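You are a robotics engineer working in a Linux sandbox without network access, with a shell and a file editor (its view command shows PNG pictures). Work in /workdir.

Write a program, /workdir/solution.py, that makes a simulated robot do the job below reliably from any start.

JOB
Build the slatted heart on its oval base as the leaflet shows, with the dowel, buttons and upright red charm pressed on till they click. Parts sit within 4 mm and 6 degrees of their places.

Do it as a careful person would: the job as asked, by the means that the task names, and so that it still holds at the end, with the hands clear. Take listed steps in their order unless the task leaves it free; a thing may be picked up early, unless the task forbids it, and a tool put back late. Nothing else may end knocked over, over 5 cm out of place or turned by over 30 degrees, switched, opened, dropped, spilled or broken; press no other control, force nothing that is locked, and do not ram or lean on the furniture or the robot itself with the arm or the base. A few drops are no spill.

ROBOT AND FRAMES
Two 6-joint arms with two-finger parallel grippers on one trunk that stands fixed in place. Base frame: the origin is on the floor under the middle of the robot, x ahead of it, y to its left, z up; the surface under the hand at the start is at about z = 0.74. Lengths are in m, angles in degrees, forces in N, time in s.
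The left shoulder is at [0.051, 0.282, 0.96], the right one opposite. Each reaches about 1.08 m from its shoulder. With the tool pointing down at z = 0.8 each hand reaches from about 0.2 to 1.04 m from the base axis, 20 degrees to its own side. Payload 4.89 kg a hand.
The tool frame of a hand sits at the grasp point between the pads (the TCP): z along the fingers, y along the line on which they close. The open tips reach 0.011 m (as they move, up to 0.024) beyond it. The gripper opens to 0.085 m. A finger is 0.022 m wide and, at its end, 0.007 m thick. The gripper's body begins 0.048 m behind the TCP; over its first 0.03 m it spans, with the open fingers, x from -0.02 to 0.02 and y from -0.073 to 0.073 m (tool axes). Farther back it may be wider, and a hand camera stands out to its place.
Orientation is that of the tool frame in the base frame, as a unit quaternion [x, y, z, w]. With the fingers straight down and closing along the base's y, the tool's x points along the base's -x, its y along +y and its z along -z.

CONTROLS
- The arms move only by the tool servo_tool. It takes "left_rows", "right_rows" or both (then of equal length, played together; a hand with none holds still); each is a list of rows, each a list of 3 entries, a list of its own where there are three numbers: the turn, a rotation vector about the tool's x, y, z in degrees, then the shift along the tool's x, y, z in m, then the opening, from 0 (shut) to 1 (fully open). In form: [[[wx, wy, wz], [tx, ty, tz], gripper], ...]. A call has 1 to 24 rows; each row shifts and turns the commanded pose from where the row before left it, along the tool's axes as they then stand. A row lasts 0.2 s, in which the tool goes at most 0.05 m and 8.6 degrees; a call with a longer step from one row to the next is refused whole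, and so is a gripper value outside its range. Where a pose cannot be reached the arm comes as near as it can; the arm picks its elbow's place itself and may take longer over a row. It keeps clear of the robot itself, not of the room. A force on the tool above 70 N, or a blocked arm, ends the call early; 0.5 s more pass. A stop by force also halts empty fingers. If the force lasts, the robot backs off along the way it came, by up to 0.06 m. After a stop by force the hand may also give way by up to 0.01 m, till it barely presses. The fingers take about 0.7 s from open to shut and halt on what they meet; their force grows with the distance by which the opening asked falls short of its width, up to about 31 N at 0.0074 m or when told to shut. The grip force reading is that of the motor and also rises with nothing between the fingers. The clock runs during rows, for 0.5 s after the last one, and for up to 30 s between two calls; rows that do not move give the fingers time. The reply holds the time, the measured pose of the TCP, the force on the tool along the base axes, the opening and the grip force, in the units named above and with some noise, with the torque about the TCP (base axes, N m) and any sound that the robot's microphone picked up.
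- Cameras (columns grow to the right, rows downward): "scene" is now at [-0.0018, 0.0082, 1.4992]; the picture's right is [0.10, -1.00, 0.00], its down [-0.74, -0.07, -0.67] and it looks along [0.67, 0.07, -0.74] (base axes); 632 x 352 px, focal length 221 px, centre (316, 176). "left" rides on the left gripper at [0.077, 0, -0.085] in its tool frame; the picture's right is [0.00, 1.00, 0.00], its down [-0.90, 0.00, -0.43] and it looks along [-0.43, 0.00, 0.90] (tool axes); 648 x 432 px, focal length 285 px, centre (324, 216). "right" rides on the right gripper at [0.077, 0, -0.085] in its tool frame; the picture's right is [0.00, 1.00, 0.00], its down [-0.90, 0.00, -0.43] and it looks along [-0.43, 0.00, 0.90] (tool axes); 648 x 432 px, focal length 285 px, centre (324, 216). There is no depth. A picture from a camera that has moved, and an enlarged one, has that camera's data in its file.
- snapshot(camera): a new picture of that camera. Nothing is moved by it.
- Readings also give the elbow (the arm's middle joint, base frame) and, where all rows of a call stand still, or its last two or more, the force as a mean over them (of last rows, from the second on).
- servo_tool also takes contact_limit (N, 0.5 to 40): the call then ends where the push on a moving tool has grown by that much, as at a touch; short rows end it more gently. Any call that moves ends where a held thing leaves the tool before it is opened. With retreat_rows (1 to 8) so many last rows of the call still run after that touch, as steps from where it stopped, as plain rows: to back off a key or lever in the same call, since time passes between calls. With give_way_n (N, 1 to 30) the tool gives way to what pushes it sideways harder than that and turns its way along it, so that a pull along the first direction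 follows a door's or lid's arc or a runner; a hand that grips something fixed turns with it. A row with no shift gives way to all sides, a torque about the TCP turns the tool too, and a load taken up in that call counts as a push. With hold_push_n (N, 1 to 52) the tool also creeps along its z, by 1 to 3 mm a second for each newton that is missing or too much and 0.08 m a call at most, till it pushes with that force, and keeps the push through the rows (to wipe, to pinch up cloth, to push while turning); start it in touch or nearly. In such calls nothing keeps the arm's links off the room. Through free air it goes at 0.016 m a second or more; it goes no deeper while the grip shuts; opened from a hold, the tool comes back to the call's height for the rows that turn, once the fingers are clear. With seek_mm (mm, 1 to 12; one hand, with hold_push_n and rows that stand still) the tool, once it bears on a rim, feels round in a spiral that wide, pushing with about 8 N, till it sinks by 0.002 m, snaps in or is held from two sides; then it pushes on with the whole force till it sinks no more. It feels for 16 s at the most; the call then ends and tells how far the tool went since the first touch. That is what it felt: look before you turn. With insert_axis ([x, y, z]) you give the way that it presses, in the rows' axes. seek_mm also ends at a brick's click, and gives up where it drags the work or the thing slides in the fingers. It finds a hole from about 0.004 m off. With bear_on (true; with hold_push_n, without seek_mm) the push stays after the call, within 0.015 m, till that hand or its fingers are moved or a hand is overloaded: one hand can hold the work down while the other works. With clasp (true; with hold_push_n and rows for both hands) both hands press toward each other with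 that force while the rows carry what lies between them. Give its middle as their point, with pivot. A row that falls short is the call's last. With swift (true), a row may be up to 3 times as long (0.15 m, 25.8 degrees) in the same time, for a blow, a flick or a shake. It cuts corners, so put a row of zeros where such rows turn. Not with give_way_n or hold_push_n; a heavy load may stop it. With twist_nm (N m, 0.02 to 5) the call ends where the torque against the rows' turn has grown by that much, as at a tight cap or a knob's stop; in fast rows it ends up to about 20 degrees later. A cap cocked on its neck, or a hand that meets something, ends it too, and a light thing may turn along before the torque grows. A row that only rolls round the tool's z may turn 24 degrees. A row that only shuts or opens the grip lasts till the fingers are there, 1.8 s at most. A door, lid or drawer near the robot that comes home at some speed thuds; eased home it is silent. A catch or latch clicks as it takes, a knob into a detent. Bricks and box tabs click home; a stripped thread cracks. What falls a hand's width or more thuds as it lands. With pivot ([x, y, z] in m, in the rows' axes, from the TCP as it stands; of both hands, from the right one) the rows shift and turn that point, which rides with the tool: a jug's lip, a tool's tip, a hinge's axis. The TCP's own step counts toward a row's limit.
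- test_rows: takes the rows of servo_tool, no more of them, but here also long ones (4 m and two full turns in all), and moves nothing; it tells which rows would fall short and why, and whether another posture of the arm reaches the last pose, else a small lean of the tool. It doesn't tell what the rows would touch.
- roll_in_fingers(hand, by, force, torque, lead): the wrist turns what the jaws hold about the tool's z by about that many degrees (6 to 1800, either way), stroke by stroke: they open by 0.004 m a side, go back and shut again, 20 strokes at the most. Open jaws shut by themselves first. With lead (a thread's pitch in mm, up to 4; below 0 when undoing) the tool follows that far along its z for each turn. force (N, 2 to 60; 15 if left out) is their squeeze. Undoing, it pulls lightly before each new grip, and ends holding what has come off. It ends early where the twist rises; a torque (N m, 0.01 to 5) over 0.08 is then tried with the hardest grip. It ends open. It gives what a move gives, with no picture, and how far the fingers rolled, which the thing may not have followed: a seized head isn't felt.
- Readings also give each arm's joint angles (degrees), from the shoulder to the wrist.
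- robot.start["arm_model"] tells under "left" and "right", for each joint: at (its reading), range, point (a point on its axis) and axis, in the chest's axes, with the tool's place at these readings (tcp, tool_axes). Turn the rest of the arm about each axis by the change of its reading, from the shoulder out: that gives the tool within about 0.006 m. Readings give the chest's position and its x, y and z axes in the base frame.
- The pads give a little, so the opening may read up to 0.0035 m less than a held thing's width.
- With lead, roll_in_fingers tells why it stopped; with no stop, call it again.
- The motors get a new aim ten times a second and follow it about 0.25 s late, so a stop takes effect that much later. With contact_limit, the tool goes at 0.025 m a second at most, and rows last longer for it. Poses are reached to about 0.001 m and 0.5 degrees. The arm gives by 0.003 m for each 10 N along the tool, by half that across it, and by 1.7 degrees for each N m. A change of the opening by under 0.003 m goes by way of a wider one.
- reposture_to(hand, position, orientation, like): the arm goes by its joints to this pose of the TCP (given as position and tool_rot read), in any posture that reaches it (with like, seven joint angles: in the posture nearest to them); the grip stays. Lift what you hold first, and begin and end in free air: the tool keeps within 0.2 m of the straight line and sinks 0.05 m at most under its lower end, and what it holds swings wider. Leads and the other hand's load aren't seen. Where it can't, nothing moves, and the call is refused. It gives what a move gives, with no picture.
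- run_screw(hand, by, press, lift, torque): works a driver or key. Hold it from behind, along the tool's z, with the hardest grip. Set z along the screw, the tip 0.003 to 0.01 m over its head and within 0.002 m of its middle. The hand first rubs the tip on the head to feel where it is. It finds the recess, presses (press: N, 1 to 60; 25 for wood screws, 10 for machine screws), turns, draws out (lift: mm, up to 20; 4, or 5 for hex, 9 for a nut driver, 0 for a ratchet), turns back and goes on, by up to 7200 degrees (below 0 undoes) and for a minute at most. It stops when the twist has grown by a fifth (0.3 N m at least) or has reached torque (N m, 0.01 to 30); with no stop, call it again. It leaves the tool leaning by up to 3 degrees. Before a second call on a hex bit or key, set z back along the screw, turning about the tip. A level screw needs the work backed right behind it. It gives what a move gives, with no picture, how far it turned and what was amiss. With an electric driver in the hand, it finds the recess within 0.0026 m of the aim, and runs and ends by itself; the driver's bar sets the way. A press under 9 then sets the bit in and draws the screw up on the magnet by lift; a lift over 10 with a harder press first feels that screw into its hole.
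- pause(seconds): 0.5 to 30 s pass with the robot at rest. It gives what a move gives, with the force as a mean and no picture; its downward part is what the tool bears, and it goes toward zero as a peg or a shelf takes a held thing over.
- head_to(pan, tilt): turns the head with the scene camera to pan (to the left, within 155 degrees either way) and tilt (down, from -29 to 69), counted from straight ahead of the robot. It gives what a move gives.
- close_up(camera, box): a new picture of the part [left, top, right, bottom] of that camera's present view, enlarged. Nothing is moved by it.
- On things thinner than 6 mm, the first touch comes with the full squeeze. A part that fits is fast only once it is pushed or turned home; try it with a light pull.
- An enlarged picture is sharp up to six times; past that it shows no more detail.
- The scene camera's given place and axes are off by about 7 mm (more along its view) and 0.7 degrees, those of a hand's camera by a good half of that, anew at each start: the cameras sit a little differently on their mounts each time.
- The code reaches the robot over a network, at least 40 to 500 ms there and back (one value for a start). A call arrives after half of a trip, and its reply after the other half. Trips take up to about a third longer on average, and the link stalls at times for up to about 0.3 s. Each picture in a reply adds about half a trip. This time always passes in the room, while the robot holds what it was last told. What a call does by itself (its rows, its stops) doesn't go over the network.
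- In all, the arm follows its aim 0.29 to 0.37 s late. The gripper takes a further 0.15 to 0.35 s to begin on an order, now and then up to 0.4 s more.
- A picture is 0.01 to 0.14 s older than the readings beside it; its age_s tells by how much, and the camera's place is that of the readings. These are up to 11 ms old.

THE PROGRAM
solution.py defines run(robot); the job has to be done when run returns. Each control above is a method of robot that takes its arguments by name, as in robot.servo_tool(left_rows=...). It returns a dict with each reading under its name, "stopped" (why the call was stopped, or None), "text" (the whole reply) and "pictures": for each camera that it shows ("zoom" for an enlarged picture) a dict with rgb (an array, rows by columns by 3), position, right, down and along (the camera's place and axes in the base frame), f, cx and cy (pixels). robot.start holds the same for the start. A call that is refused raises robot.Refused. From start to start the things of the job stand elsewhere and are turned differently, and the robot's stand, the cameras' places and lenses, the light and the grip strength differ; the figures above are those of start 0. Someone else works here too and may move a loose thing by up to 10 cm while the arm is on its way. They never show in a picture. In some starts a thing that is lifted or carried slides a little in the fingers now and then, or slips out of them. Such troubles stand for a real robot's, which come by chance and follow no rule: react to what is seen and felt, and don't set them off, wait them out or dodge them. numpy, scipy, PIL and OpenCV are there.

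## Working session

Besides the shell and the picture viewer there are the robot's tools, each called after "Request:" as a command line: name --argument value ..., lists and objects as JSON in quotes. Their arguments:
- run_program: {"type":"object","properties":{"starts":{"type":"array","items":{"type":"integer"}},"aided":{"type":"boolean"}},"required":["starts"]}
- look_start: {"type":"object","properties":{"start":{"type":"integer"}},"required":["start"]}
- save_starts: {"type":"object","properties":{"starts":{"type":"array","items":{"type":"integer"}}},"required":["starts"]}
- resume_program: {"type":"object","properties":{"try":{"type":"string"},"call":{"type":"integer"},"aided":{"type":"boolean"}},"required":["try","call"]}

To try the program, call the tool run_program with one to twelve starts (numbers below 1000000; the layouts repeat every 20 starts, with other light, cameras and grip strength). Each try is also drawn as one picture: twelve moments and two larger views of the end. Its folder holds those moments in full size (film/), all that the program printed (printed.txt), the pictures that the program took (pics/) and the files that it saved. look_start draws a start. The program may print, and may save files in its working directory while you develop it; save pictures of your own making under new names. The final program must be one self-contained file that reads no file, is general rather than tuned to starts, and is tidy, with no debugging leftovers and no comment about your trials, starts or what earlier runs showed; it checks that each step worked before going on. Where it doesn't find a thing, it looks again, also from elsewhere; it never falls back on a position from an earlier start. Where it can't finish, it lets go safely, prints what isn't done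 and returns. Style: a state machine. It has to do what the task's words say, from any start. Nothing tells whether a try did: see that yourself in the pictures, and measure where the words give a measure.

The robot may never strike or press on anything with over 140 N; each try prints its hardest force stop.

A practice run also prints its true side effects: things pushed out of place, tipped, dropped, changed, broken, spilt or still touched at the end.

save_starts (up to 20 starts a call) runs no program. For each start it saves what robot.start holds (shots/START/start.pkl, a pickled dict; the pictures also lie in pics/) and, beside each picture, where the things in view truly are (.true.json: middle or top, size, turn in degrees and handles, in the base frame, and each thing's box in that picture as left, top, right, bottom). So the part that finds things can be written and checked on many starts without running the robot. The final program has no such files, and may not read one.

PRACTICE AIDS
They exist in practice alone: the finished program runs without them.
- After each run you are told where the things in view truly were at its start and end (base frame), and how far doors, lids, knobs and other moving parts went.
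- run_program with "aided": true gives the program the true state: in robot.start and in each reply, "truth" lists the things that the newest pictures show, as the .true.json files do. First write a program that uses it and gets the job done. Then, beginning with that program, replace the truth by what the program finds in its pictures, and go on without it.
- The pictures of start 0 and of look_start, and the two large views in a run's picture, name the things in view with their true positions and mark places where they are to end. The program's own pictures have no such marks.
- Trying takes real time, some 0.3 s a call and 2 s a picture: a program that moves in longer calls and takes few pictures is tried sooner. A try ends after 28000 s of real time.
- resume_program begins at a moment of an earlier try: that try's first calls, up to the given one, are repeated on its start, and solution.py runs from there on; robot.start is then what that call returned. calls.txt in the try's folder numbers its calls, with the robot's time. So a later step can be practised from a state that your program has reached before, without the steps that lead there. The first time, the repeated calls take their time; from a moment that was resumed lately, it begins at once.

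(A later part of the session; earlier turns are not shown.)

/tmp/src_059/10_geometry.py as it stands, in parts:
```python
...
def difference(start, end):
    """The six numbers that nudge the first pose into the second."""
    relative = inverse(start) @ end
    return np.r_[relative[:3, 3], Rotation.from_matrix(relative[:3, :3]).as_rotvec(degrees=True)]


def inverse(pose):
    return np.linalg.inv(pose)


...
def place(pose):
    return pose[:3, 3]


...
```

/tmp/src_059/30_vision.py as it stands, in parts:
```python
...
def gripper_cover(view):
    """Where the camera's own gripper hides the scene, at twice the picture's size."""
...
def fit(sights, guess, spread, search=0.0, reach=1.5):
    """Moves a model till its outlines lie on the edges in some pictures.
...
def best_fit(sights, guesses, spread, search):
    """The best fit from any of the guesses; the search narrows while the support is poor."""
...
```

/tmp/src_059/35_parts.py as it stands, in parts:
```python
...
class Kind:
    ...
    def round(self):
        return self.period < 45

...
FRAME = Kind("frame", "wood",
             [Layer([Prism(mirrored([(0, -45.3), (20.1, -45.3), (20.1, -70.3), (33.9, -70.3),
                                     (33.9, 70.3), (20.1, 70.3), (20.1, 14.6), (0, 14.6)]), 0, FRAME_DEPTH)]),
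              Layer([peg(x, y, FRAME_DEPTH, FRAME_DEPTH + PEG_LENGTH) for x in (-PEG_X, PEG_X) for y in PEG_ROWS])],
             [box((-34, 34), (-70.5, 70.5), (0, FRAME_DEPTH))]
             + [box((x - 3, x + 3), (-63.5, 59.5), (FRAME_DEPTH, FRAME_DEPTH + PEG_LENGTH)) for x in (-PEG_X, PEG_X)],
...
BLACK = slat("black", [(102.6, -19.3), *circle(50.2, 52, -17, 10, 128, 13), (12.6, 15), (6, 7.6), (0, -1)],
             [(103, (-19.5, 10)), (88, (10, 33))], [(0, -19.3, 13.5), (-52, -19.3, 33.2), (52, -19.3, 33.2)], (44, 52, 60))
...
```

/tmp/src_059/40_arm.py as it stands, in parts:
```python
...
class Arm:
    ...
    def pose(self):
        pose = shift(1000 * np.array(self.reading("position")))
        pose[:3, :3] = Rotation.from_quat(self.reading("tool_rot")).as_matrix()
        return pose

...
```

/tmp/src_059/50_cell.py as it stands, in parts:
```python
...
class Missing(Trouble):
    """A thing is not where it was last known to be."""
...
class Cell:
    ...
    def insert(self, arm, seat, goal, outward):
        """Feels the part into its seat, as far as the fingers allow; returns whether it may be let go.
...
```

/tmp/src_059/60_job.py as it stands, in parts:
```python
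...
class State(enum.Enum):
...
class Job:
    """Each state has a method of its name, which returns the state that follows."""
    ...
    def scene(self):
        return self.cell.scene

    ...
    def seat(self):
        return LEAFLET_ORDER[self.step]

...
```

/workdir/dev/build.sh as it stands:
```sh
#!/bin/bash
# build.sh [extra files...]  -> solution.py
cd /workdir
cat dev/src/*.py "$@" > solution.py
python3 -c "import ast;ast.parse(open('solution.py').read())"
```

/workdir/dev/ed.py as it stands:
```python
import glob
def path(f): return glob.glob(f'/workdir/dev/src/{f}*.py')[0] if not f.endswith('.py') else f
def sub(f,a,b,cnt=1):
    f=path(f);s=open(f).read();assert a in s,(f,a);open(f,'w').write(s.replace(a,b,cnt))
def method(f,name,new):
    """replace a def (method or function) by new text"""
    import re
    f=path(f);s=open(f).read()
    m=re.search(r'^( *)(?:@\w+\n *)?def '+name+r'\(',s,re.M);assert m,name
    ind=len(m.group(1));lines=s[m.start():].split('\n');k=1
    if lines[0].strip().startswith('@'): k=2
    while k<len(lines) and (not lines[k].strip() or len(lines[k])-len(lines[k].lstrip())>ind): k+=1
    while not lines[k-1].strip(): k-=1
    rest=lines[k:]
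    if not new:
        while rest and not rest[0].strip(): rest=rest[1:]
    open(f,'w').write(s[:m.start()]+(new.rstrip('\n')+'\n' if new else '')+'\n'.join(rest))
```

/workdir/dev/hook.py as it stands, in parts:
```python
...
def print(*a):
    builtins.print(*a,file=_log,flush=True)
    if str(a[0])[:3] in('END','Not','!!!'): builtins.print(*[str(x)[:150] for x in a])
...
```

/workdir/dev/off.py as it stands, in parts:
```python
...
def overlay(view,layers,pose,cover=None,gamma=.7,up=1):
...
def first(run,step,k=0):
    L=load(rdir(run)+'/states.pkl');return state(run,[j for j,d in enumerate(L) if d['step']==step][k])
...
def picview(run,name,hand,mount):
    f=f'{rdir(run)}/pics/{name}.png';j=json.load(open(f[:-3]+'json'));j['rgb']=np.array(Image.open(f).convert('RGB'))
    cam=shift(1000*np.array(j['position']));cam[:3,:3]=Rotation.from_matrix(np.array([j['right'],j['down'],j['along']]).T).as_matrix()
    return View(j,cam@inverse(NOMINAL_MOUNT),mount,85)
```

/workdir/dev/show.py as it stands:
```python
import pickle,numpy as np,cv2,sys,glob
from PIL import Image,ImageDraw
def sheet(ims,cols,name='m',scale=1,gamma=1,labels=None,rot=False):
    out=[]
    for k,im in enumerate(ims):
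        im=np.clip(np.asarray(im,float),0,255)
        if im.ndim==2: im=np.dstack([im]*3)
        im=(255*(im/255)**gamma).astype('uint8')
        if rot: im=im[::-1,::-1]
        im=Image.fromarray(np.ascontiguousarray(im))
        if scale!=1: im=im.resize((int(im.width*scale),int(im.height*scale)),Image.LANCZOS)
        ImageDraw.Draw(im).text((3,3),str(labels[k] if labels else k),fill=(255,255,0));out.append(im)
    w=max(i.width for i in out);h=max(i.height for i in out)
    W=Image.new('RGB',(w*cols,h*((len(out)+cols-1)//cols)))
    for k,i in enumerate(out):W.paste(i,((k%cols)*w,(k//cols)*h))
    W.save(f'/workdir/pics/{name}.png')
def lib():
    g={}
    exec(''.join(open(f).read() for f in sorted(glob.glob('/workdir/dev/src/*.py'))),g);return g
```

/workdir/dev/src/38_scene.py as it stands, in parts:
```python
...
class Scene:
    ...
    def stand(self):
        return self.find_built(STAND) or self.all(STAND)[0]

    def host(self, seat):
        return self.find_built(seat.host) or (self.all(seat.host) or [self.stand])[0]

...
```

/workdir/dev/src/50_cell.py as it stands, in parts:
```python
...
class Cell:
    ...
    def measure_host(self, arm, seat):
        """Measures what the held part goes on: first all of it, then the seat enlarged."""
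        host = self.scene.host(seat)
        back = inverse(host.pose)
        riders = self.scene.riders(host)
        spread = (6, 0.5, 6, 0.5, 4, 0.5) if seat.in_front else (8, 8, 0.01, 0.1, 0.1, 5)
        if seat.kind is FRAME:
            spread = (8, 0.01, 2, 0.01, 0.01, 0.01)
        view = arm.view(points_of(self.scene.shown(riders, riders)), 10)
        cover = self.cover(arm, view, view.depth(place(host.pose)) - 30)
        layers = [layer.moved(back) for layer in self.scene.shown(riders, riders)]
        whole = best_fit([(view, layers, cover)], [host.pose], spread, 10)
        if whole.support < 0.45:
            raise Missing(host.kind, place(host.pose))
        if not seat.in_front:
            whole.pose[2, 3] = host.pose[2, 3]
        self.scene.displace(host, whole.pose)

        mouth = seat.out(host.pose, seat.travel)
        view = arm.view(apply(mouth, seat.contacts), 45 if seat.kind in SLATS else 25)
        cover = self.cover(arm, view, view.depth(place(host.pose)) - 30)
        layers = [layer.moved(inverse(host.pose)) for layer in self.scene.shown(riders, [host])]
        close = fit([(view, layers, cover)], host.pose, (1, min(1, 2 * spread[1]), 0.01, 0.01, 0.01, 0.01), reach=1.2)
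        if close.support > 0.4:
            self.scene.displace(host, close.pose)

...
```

View /workdir/pics/m.png

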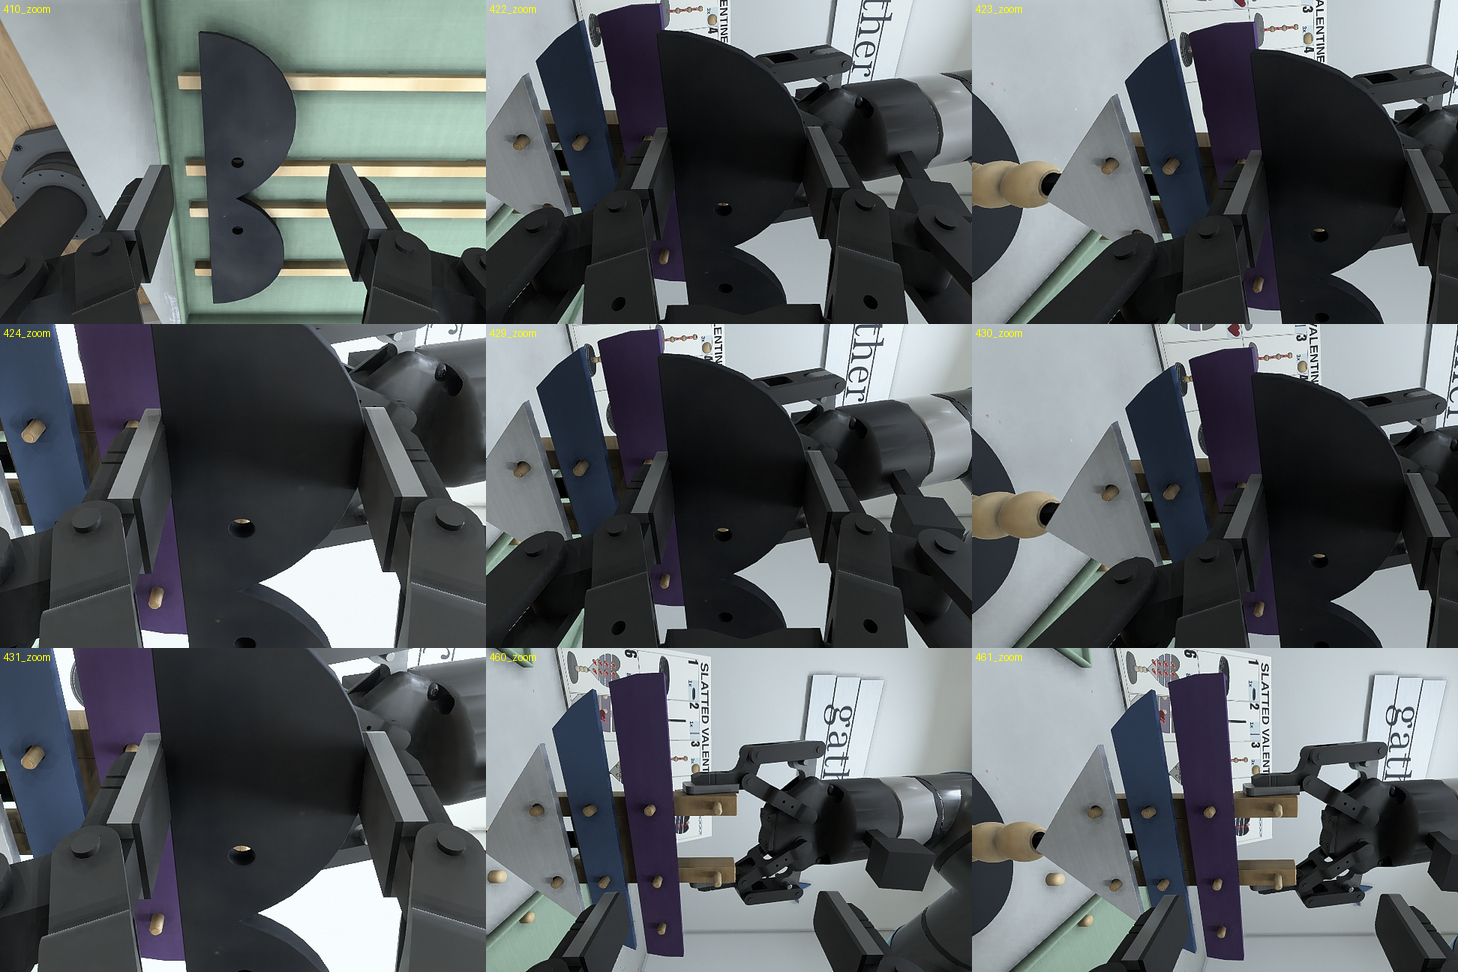

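```bash
cd /workdir && python - <<'E'
exec(open('/workdir/dev/ed.py').read())
sub('50','''        if whole.support < 0.45:
            raise Missing(host.kind, place(host.pose))
''','''        if whole.support < 0.45:
            if seat.kind is FRAME and self.wary:
                return
            raise Missing(host.kind, place(host.pose))
''')
sub('50','''        """Measures what the held part goes on: first all of it, then the seat enlarged."""
''','''        """Measures what the held part goes on: first all of it, then the seat enlarged.
        The frame may hide the dowel; then a second look at the stand from above has to do."""
''')
E
cat > dev/stop.py <<'E'

_choose=Job.choose
def choose(self):
    if self.step>=9 or self.setbacks>2 or self.step==5 and self.cell.scene.stand.pose[0,3]<580: return State.DONE
    return _choose(self)
Job.choose=choose
E
dev/build.sh dev/hook.py dev/stop.py
```

```text
(no output)
```

Request:
run_program --starts '[99,124]'

```text
start 99: the program ran to its end; ended at 390 s after 205 calls; force stops 0; side effects: none; picture: runs/060_start99/film.png
truly, at the start (base frame, m): oval base middle [0.549, -0.034, 0.749], turned -75.0 degrees; large bead middle [0.575, -0.377, 0.757], turned -45.0 degrees; large bead middle [0.422, -0.44, 0.757], turned -21.0 degrees; large bead middle [0.309, -0.139, 0.752], turned 71.0 degrees; batten frame middle [0.488, -0.27, 0.761], turned 104.0 degrees; white slat middle [0.575, 0.257, 0.756], turned -101.0 degrees; blue slat middle [0.443, 0.283, 0.756], turned -101.0 degrees; purple slat middle [0.502, 0.271, 0.76], turned -101.0 degrees; black slat middle [0.374, 0.296, 0.756], turned -101.0 degrees; square dowel middle [0.6, -0.44, 0.844], turned -90.0 degrees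; wooden button middle [0.681, -0.251, 0.747], turned -62.0 degrees; wooden button middle [0.655, -0.334, 0.747], turned 172.0 degrees; wooden button middle [0.646, -0.196, 0.747], turned 91.0 degrees; wooden button middle [0.762, -0.452, 0.747], turned 14.0 degrees; wooden button middle [0.606, -0.254, 0.752], turned -92.0 degrees; red heart charm middle [0.41, -0.08, 0.746], turned 129.0 degrees
truly, at the end (base frame, m): oval base middle [0.558, -0.002, 0.749], turned -89.0 degrees; large bead middle [0.558, -0.001, 0.823], turned -28.0 degrees; large bead middle [0.559, -0.002, 0.8], turned -80.0 degrees; large bead middle [0.558, -0.001, 0.777], turned 69.0 degrees; batten frame middle [0.551, -0.002, 0.953], turned -90.0 degrees; white slat middle [0.575, 0.257, 0.756], turned -101.0 degrees; blue slat middle [0.443, 0.283, 0.756], turned -101.0 degrees; purple slat middle [0.502, 0.271, 0.76], turned -101.0 degrees; black slat middle [0.374, 0.296, 0.756], turned -101.0 degrees; square dowel middle [0.558, -0.002, 0.844], turned 90.0 degrees; wooden button middle [0.681, -0.251, 0.747], turned -62.0 degrees; wooden button middle [0.655, -0.334, 0.747], turned 172.0 degrees; wooden button middle [0.646, -0.196, 0.747], turned 91.0 degrees; wooden button middle [0.762, -0.452, 0.747], turned 14.0 degrees; wooden button middle [0.43, -0.03, 0.747], turned 41.0 degrees; wooden button middle [0.307, -0.092, 0.747], turned 144.0 degrees
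END step 5 clicks 1 calls 205 t 389.4

start 124: the program ran to its end; ended at 702 s after 411 calls; force stops 0; side effects: sh frame is still touched; picture: runs/060_start124/film.png
truly, at the start (base frame, m): oval base middle [0.846, 0.048, 0.749], turned -87.0 degrees; large bead middle [0.911, -0.081, 0.752], turned -31.0 degrees; large bead middle [0.702, -0.43, 0.752], turned 64.0 degrees; large bead middle [1.056, -0.256, 0.752], turned -119.0 degrees; batten frame middle [0.679, -0.02, 0.756], turned -104.0 degrees; white slat middle [0.886, 0.347, 0.756], turned -103.0 degrees; blue slat middle [0.754, 0.377, 0.756], turned -103.0 degrees; purple slat middle [0.813, 0.363, 0.76], turned -103.0 degrees; black slat middle [0.685, 0.392, 0.756], turned -103.0 degrees; square dowel middle [0.9, -0.34, 0.844], turned -90.0 degrees; wooden button middle [0.734, -0.327, 0.752], turned 178.0 degrees; wooden button middle [0.603, -0.244, 0.747], turned -117.0 degrees; wooden button middle [0.644, -0.36, 0.752], turned 66.0 degrees; wooden button middle [0.691, 0.096, 0.747], turned 23.0 degrees; wooden button middle [0.763, -0.12, 0.752], turned 177.0 degrees; wooden button middle [0.854, -0.398, 0.747], turned -166.0 degrees
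truly, at the end (base frame, m): oval base middle [0.648, 0.024, 0.749], turned -92.0 degrees; large bead middle [0.648, 0.024, 0.823], turned -16.0 degrees; large bead middle [0.648, 0.025, 0.777], turned -119.0 degrees; large bead middle [0.649, 0.024, 0.8], turned -45.0 degrees; batten frame middle [0.641, 0.024, 0.953], turned -91.0 degrees; white slat middle [0.636, 0.024, 0.873], turned -90.0 degrees; blue slat middle [0.635, 0.025, 0.926], turned -90.0 degrees; purple slat middle [0.632, 0.024, 0.965], turned -91.0 degrees; black slat middle [0.635, 0.025, 1.016], turned -91.0 degrees; square dowel middle [0.648, 0.024, 0.844], turned -1.0 degrees; wooden button middle [0.956, -0.013, 0.747], turned 111.0 degrees; wooden button middle [0.734, -0.327, 0.752], turned 178.0 degrees; wooden button middle [0.603, -0.244, 0.747], turned -117.0 degrees; wooden button middle [0.644, -0.36, 0.752], turned 66.0 degrees; wooden button middle [0.748, -0.045, 0.747], turned -14.0 degrees; wooden button middle [0.763, -0.12, 0.752], turned 177.0 degrees
END step 9 clicks 1 calls 411 t 701.6
```

```bash
cd /workdir && awk '/^== /{s=$4} s==8' runs/060_start124/log.txt | cut -c1-170 | head -40; awk '/^== /{s=$4} s==4' runs/060_start99/log.txt | cut -c1-170 | head -30; cat > /tmp/h.py <<'E'
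import sys;sys.path.insert(0,'/workdir/dev')
from off import *
s,d=first('060_124',8);mount=d['arms']['left']['mount']
ims=[]
for name in ('422_zoom','429_zoom'):
    v=picview('059_124',name,'left',mount);v.gap=float(sys.argv[1])
    print(name,'tool',place(v.tool),v.tool[:3,:3].round(2).tolist())
    res=[]
    for g in BLACK.grips:
        hold=inverse(g.pose)
        r=fit([(v,BLACK.layers,gripper_cover(v))],v.tool@hold,(3,.5,3,.1,1,.1),5);res.append((r.support,g,r))
    res.sort(key=lambda x:-x[0]);_,g,r=res[0]
    print(' best grip',place(g.pose),g.width,g.cost,'s',r.support,'diff',difference(inverse(g.pose),inverse(v.tool)@r.pose))
    r2=best_fit([(v,BLACK.layers,gripper_cover(v))],[r.pose,v.tool@inverse(g.pose)],(4,2,3,3,3,3),8)
    print(' free s',r2.support,'diff',difference(inverse(g.pose),inverse(v.tool)@r2.pose), 'at',place(r2.pose), r2.pose[:3,:3].round(3).tolist())
    ims+=[overlay(v,BLACK.layers,r.pose,gripper_cover(v),.5),overlay(v,BLACK.layers,r2.pose,gripper_cover(v),.5)]
sheet(ims,2,scale=1)
E
timeout 100 python /tmp/h.py 58; sed -n 115,135p dev/src/35_parts.py
```

```text
== choose step 8 #373 t637.9 cpu49
== fetch step 8 #373 t637.9 cpu50
  fit54 #377 locate s0.88 d [-0.1   0.21  0.    0.   -0.   -0.63] at [678.5 393.5 753. ]
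   #384 t656.2 l n12 p [696.  443.4 770.4] F [-0.3, -0.1, -1.0] g 0.0634    | o [ 655.1   24.2 1002.7]
   gap 42.5 -> 0.0527
== mount step 8 #387 t660.3 cpu50
  fit55 #390 measure_hold s0.67 d [-2.51  0.29 -0.    0.06 -0.23  0.08] at [ 581.9   78.4 1017.3]
  fit56 #390 measure_hold s0.83 d [-3.07  0.03  1.74  0.04 -0.56  0.05] at [ 582.9   76.9 1017.1]
  fit57 #391 measure_host s0.73 d [-1.15 -0.28  0.69  0.29  1.88 -0.24] at [654.8  24.8 953.1]
  fit58 #392 measure_host s0.78 d [ 0.03  0.71 -0.    0.   -0.    0.  ] at [654.8  24.8 953.8]
   #393 t673.5 l n8 p [ 598.    81.9 1017.7] F [0.2, 0.4, -0.3] g 0.0527    | o [ 655.1   24.2 1002.7]
   #395 t678.3 l n15 p [ 611.8   81.2 1016.4] F [-0.4, -0.5, 0.0] g 0.0527    | o [ 655.1   24.3 1002.7]
   #396 t679.4 l n2 p [ 614.1   81.5 1016.2] F [-0.8, -1.4, 0.8] g 0.0527    | o [ 655.1   24.3 1002.7]
   gap 0.0 -> 0.0001
== push step 8 #400 t684.9 cpu53
   gap 0.0 -> 0.0001
   #405 t692.8 l n10 p [ 605.7   24.9 1010. ] F [0.7, 0.2, 0.2] g 0.0001    | o [ 655.1   24.2 1002.7]
== check step 8 #410 t701.6 cpu53
  fit59 #411 misfit s0.89 d [ 0.1  -0.92 -1.09 -0.01 -0.15 -0.01] at [ 637.2   24.8 1009.1]
misfit [0.9 0.2]
END step 9 clicks 1 calls 411 t 701.6
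== choose step 4 #154 t295.4 cpu19
== fetch step 4 #154 t295.4 cpu19
  fit23 #157 locate s0.73 d [-0.07 -0.95  0.    0.   -0.01 -0.44] at [558.   -1.2 740. ]
  fit24 #160 locate s0.91 d [ 0.51 -0.35 -0.    0.   -0.    2.45] at [ 488.6 -269.9  745. ]
   #167 t320.7 r n12 p [ 499.  -267.   764.8] F [-0.8, -0.7, -0.6] g 0.0793    | o [ 380.6  398.5 1190.2]
   gap 58.0 -> 0.0679
   #170 t324.9 r n2 p [ 498.2 -268.1  782.6] F [0.5, -0.4, 0.0] g 0.0584  STOP row 1 (  the held thing left the tool; the commanded pose is now the | o [ 381.   398.3 119
Could not pick the next part up: the frame is not where it was.
== recover step 4 #170 t324.9 cpu20
== choose step 4 #173 t329.0 cpu21
== fetch step 4 #173 t329.0 cpu21
  fit25 #175 locate s0.73 d [ 0.26  0.2   0.    0.   -0.01  0.08] at [558.2  -1.4 740. ]
  fit26 #178 locate s0.92 d [ 0.95 -0.02 -0.   -0.   -0.    2.29] at [ 488.1 -269.5  745. ]
   #185 t350.4 r n12 p [ 498.5 -267.4  764.2] F [0.1, 0.4, -0.3] g 0.0793    | o [ 380.6  398.5 1190.2]
   gap 58.0 -> 0.0681
== mount step 4 #188 t355.0 cpu21
  fit27 #193 measure_hold s0.23 d [-0.31 -0.86 -0.   -0.02  0.14 -0.01] at [ 558.3   -0.1 1019.4]
  fit28 #193 measure_hold s0.79 d [-5.73 -0.06 -0.43  0.01  1.02  0.  ] at [ 554.8   -0.9 1015.3]
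  fit29 #194 measure_host s0.00 d [0. 0. 0. 0. 0. 0.] at [558.2  -1.4 740. ]
   #195 t372.2 r n7 p [551.3  -1.7 990.3] F [0.0, 1.2, -1.1] g 0.0681    | o [ 380.6  398.5 1190.2]
   #199 t380.4 r n16 p [550.9  -2.5 974.1] F [0.5, 1.4, -0.1] g 0.0681    | o [ 380.6  398.5 1190.2]
   #200 t382.3 r n5 p [550.9  -3.1 956.4] F [-0.3, 0.3, -0.1] g 0.0681    | o [ 380.6  398.5 1190.2]
   #201 t384.5 r n6 p [550.9  -2.5 948.4] F [0.0, 0.2, -0.1] g 0.0681    | o [ 380.6  398.5 1190.2]
== check step 4 #204 t389.4 cpu22
  fit30 #205 misfit s0.87 d [-0.14 -1.12 -0.19 -0.02  0.18  0.26] at [567.   -2.  952.9]
misfit [1.1 0.3]
END step 5 clicks 1 calls 205 t 389.4
422_zoom tool [ 567.27   93.25 1016.36] [[-0.01, 0.01, 1.0], [1.0, 0.01, 0.01], [-0.01, 1.0, -0.01]]
 best grip [-52.     6.95  16.64] 52.5 4.333333333333333 s 0.7765567765567766 diff [-0.01  0.18  1.39  0.    0.46 -0.04]
 free s 0.8455882352941176 diff [-0.29  0.16  1.47 -0.1   1.26 -0.28] at [ 582.86   41.62 1009.9 ] [[0.031, 0.007, -1.0], [-1.0, 0.003, -0.031], [0.003, 1.0, 0.007]]
429_zoom tool [ 563.96   92.7  1015.99] [[-0.02, -0.02, 1.0], [1.0, -0.01, 0.02], [0.0, 1.0, 0.02]]
 best grip [-52.     6.95  16.64] 52.5 4.333333333333333 s 0.7985611510791367 diff [ 0.12 -0.02  2.46 -0.   -1.21 -0.07]
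 free s 0.8086642599277978 diff [ 0.12 -0.06  2.57 -0.46 -1.21 -0.14] at [ 579.37   40.96 1009.  ] [[0.002, -0.01, -1.0], [-1.0, -0.007, -0.002], [-0.007, 1.0, -0.01]]
def slat(name, right_half, pieces, held, spare, extras=()):
    """A slat, its origin between the holes. Held lists the places (x, lowest y, highest y)
    where the pads can span it; between the rails they can reach past its back. Spare lists
    more values of x at which it is as wide as at the last of those places."""
    holes = rims(*(at_height(circle(3.6, x, count=20), SLAT) for x in (-PEG_X, PEG_X)))
    grips = []
    for x, *span in held:
        across = np.mean(span), np.ptp(span), (0, 180)
        grips += low_grips(*across, [(0, offset) for offset in ((0,) if x else (0, -2, 2, -4, 4))], -DEEP_GRIP, x, abs(x) / 12)
        grips += low_grips(*across, tilted(-12, 12), -DEEP_GRIP, x, 2 + abs(x) / 12)
        grips += [] if x else low_grips(*across, SHALLOW_LEANS, 0.8, cost=SHALLOW_COST)
    spare_grips = [grip for x in spare for side in (-1, 1) for above, cost in ((-DEEP_GRIP, 15), (0.8, SHALLOW_COST + 15))
                   for grip in low_grips(*across, tilted(0, -12, 12), above, side * x, cost + x / 4)]
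    whole, face = ([Layer([Prism(mirrored(right_half), bottom, SLAT)]), holes, *extras] for bottom in (0, SLAT - 0.1))
    return Kind(f"{name} slat", name, whole, [box((-half, half), span, (0, SLAT)) for half, span in pieces],
                grips, spare_grips=spare_grips, face=face)


SLAT, FRAME_DEPTH, PEG_LENGTH, PEG_X, CHARM_X = 6.0, 18.0, 14.0, 27.0, 70.0
DEEP_GRIP, SHALLOW_COST = 4.0, 25.0
SMALL_PART_LEANS = ((0, 0), (0, 4), (0, -4), (0, 6), (0, -6), (12, 0), (-12, 0), (12, 4), (-12, -4), (22, 4), (-22, -4), (-28, -6))
```

View /workdir/pics/m.png

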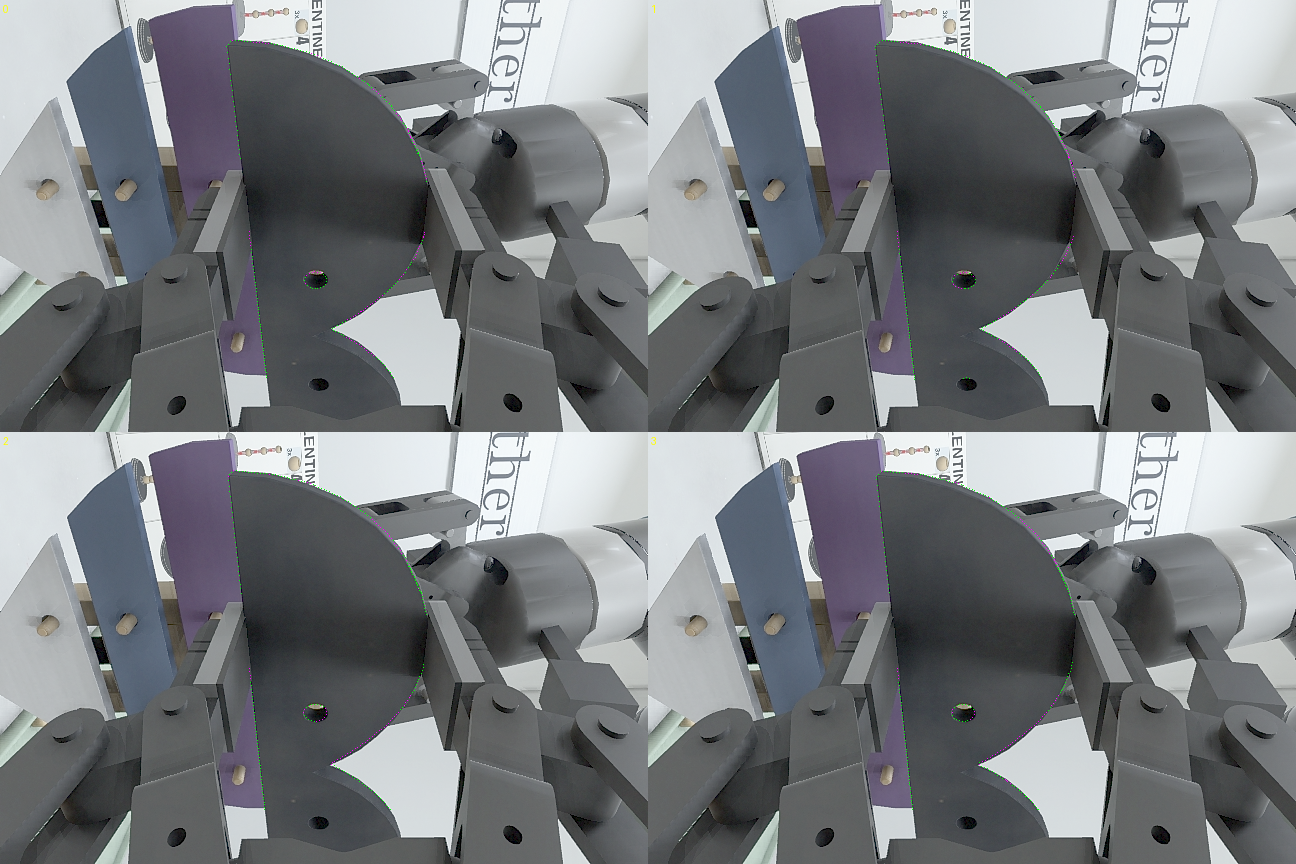

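```bash
cd /workdir && cat > solution.py <<'E'
import numpy as np
def show(r,tag):
    print(tag,r['time'],r['left_position'],r['left_tool_rot'],r['left_wrist_force'],r['left_moment'],r['left_finger_gap'],r.get('heard'),r['stopped'])
def pic(robot):
    r=robot.snapshot(camera='left')
    for t in r.get('truth',[]):
        if 'black' in str(t) or 'frame' in str(t): print('   ',t)
def run(robot):
    show(robot.start,'start');pic(robot)
    robot.close_up(camera='left',box=[200,130,470,310])
    g=59.5/85
    show(robot.servo_tool(left_rows=[[[0,0,0],[0,0,0],g]]),'open');pic(robot)
    show(robot.servo_tool(left_rows=[[[0,0,0],[0,0,-.01],g]]*2),'back');pic(robot)
    show(robot.servo_tool(left_rows=[[[0,0,0],[0,0,-.02],g]]*2),'back');pic(robot)
E
```

```text
(no output)
```

Request:
resume_program --try "059_start124" --call 389 --aided true

```text
start 124: the program ran to its end; ended at 666 s after 8 calls; force stops 0; side effects: sh black on the floor; sh frame is still touched; picture: runs/061_start124/film.png
truly, at the start (base frame, m): oval base middle [0.846, 0.048, 0.749], turned -87.0 degrees; large bead middle [0.911, -0.081, 0.752], turned -31.0 degrees; large bead middle [0.702, -0.43, 0.752], turned 64.0 degrees; large bead middle [1.056, -0.256, 0.752], turned -119.0 degrees; batten frame middle [0.679, -0.02, 0.756], turned -104.0 degrees; white slat middle [0.886, 0.347, 0.756], turned -103.0 degrees; blue slat middle [0.754, 0.377, 0.756], turned -103.0 degrees; purple slat middle [0.813, 0.363, 0.76], turned -103.0 degrees; black slat middle [0.685, 0.392, 0.756], turned -103.0 degrees; square dowel middle [0.9, -0.34, 0.844], turned -90.0 degrees; wooden button middle [0.734, -0.327, 0.752], turned 178.0 degrees; wooden button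 middle [0.603, -0.244, 0.747], turned -117.0 degrees; wooden button middle [0.644, -0.36, 0.752], turned 66.0 degrees; wooden button middle [0.691, 0.096, 0.747], turned 23.0 degrees; wooden button middle [0.763, -0.12, 0.752], turned 177.0 degrees; wooden button middle [0.854, -0.398, 0.747], turned -166.0 degrees
truly, at the end (base frame, m): oval base middle [0.648, 0.041, 0.749], turned -89.0 degrees; large bead middle [0.648, 0.041, 0.823], turned -30.0 degrees; large bead middle [0.648, 0.04, 0.777], turned -123.0 degrees; large bead middle [0.648, 0.04, 0.8], turned -43.0 degrees; batten frame middle [0.64, 0.041, 0.953], turned -90.0 degrees; white slat middle [0.635, 0.041, 0.874], turned -90.0 degrees; blue slat middle [0.636, 0.041, 0.926], turned -90.0 degrees; purple slat middle [0.631, 0.041, 0.965], turned -90.0 degrees; black slat middle [0.433, 0.333, 0.003], turned 77.0 degrees; square dowel middle [0.648, 0.041, 0.844], turned 1.0 degrees; wooden button middle [0.956, -0.013, 0.747], turned 111.0 degrees; wooden button middle [0.734, -0.327, 0.752], turned 178.0 degrees; wooden button middle [0.603, -0.244, 0.747], turned -117.0 degrees; wooden button middle [0.644, -0.36, 0.752], turned 66.0 degrees; wooden button middle [0.747, -0.046, 0.747], turned 6.0 degrees; wooden button middle [0.763, -0.12, 0.752], turned 177.0 degrees
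start 662.5 [0.5919, 0.095, 1.0186] [0.486, 0.506, 0.514, 0.495] [0.2, 0.4, -0.3] [0.0, 0.01, 0.02] 0.0596 thud, thud None
    {'name': 'batten frame', 'centre': [0.64, 0.041, 0.953], 'size': [0.068, 0.141, 0.032], 'yaw': -90.0, 'tilt': 90, 'foot_top_z': [0.883, 1.024]}
    {'name': 'black slat', 'centre': [0.433, 0.333, 0.003], 'size': [0.206, 0.053, 0.006], 'yaw': 77.0, 'tilt': 180, 'foot_top_z': [0.0, 0.006]}
open 663.7 [0.592, 0.095, 1.0185] [0.486, 0.506, 0.514, 0.495] [0.3, -0.4, 0.7] [0.01, 0.03, 0.0] 0.0596 None None
    {'name': 'batten frame', 'centre': [0.64, 0.041, 0.953], 'size': [0.068, 0.141, 0.032], 'yaw': -90.0, 'tilt': 90, 'foot_top_z': [0.883, 1.024]}
    {'name': 'black slat', 'centre': [0.433, 0.333, 0.003], 'size': [0.206, 0.053, 0.006], 'yaw': 77.0, 'tilt': 180, 'foot_top_z': [0.0, 0.006]}
back 664.9 [0.5716, 0.0941, 1.0176] [0.485, 0.506, 0.513, 0.495] [0.4, 0.0, 0.7] [-0.02, 0.01, -0.05] 0.0596 None None
    {'name': 'batten frame', 'centre': [0.64, 0.041, 0.953], 'size': [0.068, 0.141, 0.032], 'yaw': -90.0, 'tilt': 90, 'foot_top_z': [0.883, 1.024]}
    {'name': 'black slat', 'centre': [0.433, 0.333, 0.003], 'size': [0.206, 0.053, 0.006], 'yaw': 77.0, 'tilt': 180, 'foot_top_z': [0.0, 0.006]}
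back 666.1 [0.5315, 0.0932, 1.017] [0.486, 0.506, 0.514, 0.495] [0.8, -0.3, 0.9] [0.01, -0.02, 0.0] 0.0596 None None
    {'name': 'batten frame', 'centre': [0.64, 0.041, 0.953], 'size': [0.068, 0.141, 0.032], 'yaw': -90.0, 'tilt': 90, 'foot_top_z': [0.883, 1.024]}
    {'name': 'black slat', 'centre': [0.433, 0.333, 0.003], 'size': [0.206, 0.053, 0.006], 'yaw': 77.0, 'tilt': 180, 'foot_top_z': [0.0, 0.006]}
```

```bash
cd /workdir && dev/build.sh; d=$(ls -d runs/061*); echo $d; python - <<'E'
import sys;sys.path.insert(0,'dev')
from off import *
import os
fs=sorted(glob.glob('runs/061*/pics/*.png'));print(fs)
fs=fs[-6:]
sheet([np.array(Image.open(f).convert('RGB').resize((648,432))) for f in fs],3,scale=.75,labels=[os.path.basename(f) for f in fs])
E
```

```text
runs/061_start124
['runs/061_start124/pics/439_left.png', 'runs/061_start124/pics/440_zoom.png', 'runs/061_start124/pics/442_left.png', 'runs/061_start124/pics/444_left.png', 'runs/061_start124/pics/446_left.png']
```

View /workdir/pics/m.png

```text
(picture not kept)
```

```bash
cd /workdir && dev/build.sh && diff /tmp/solution_059.py solution.py; tail -3 solution.py
```

```text
2090c2090,2091
<         """Measures what the held part goes on: first all of it, then the seat enlarged."""
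---
>         """Measures what the held part goes on: first all of it, then the seat enlarged.
>         The frame may hide the dowel; then a second look at the stand from above has to do."""
2101a2103,2104
>             if seat.kind is FRAME and self.wary:
>                 return

def run(robot):
    Job(robot).run()
```

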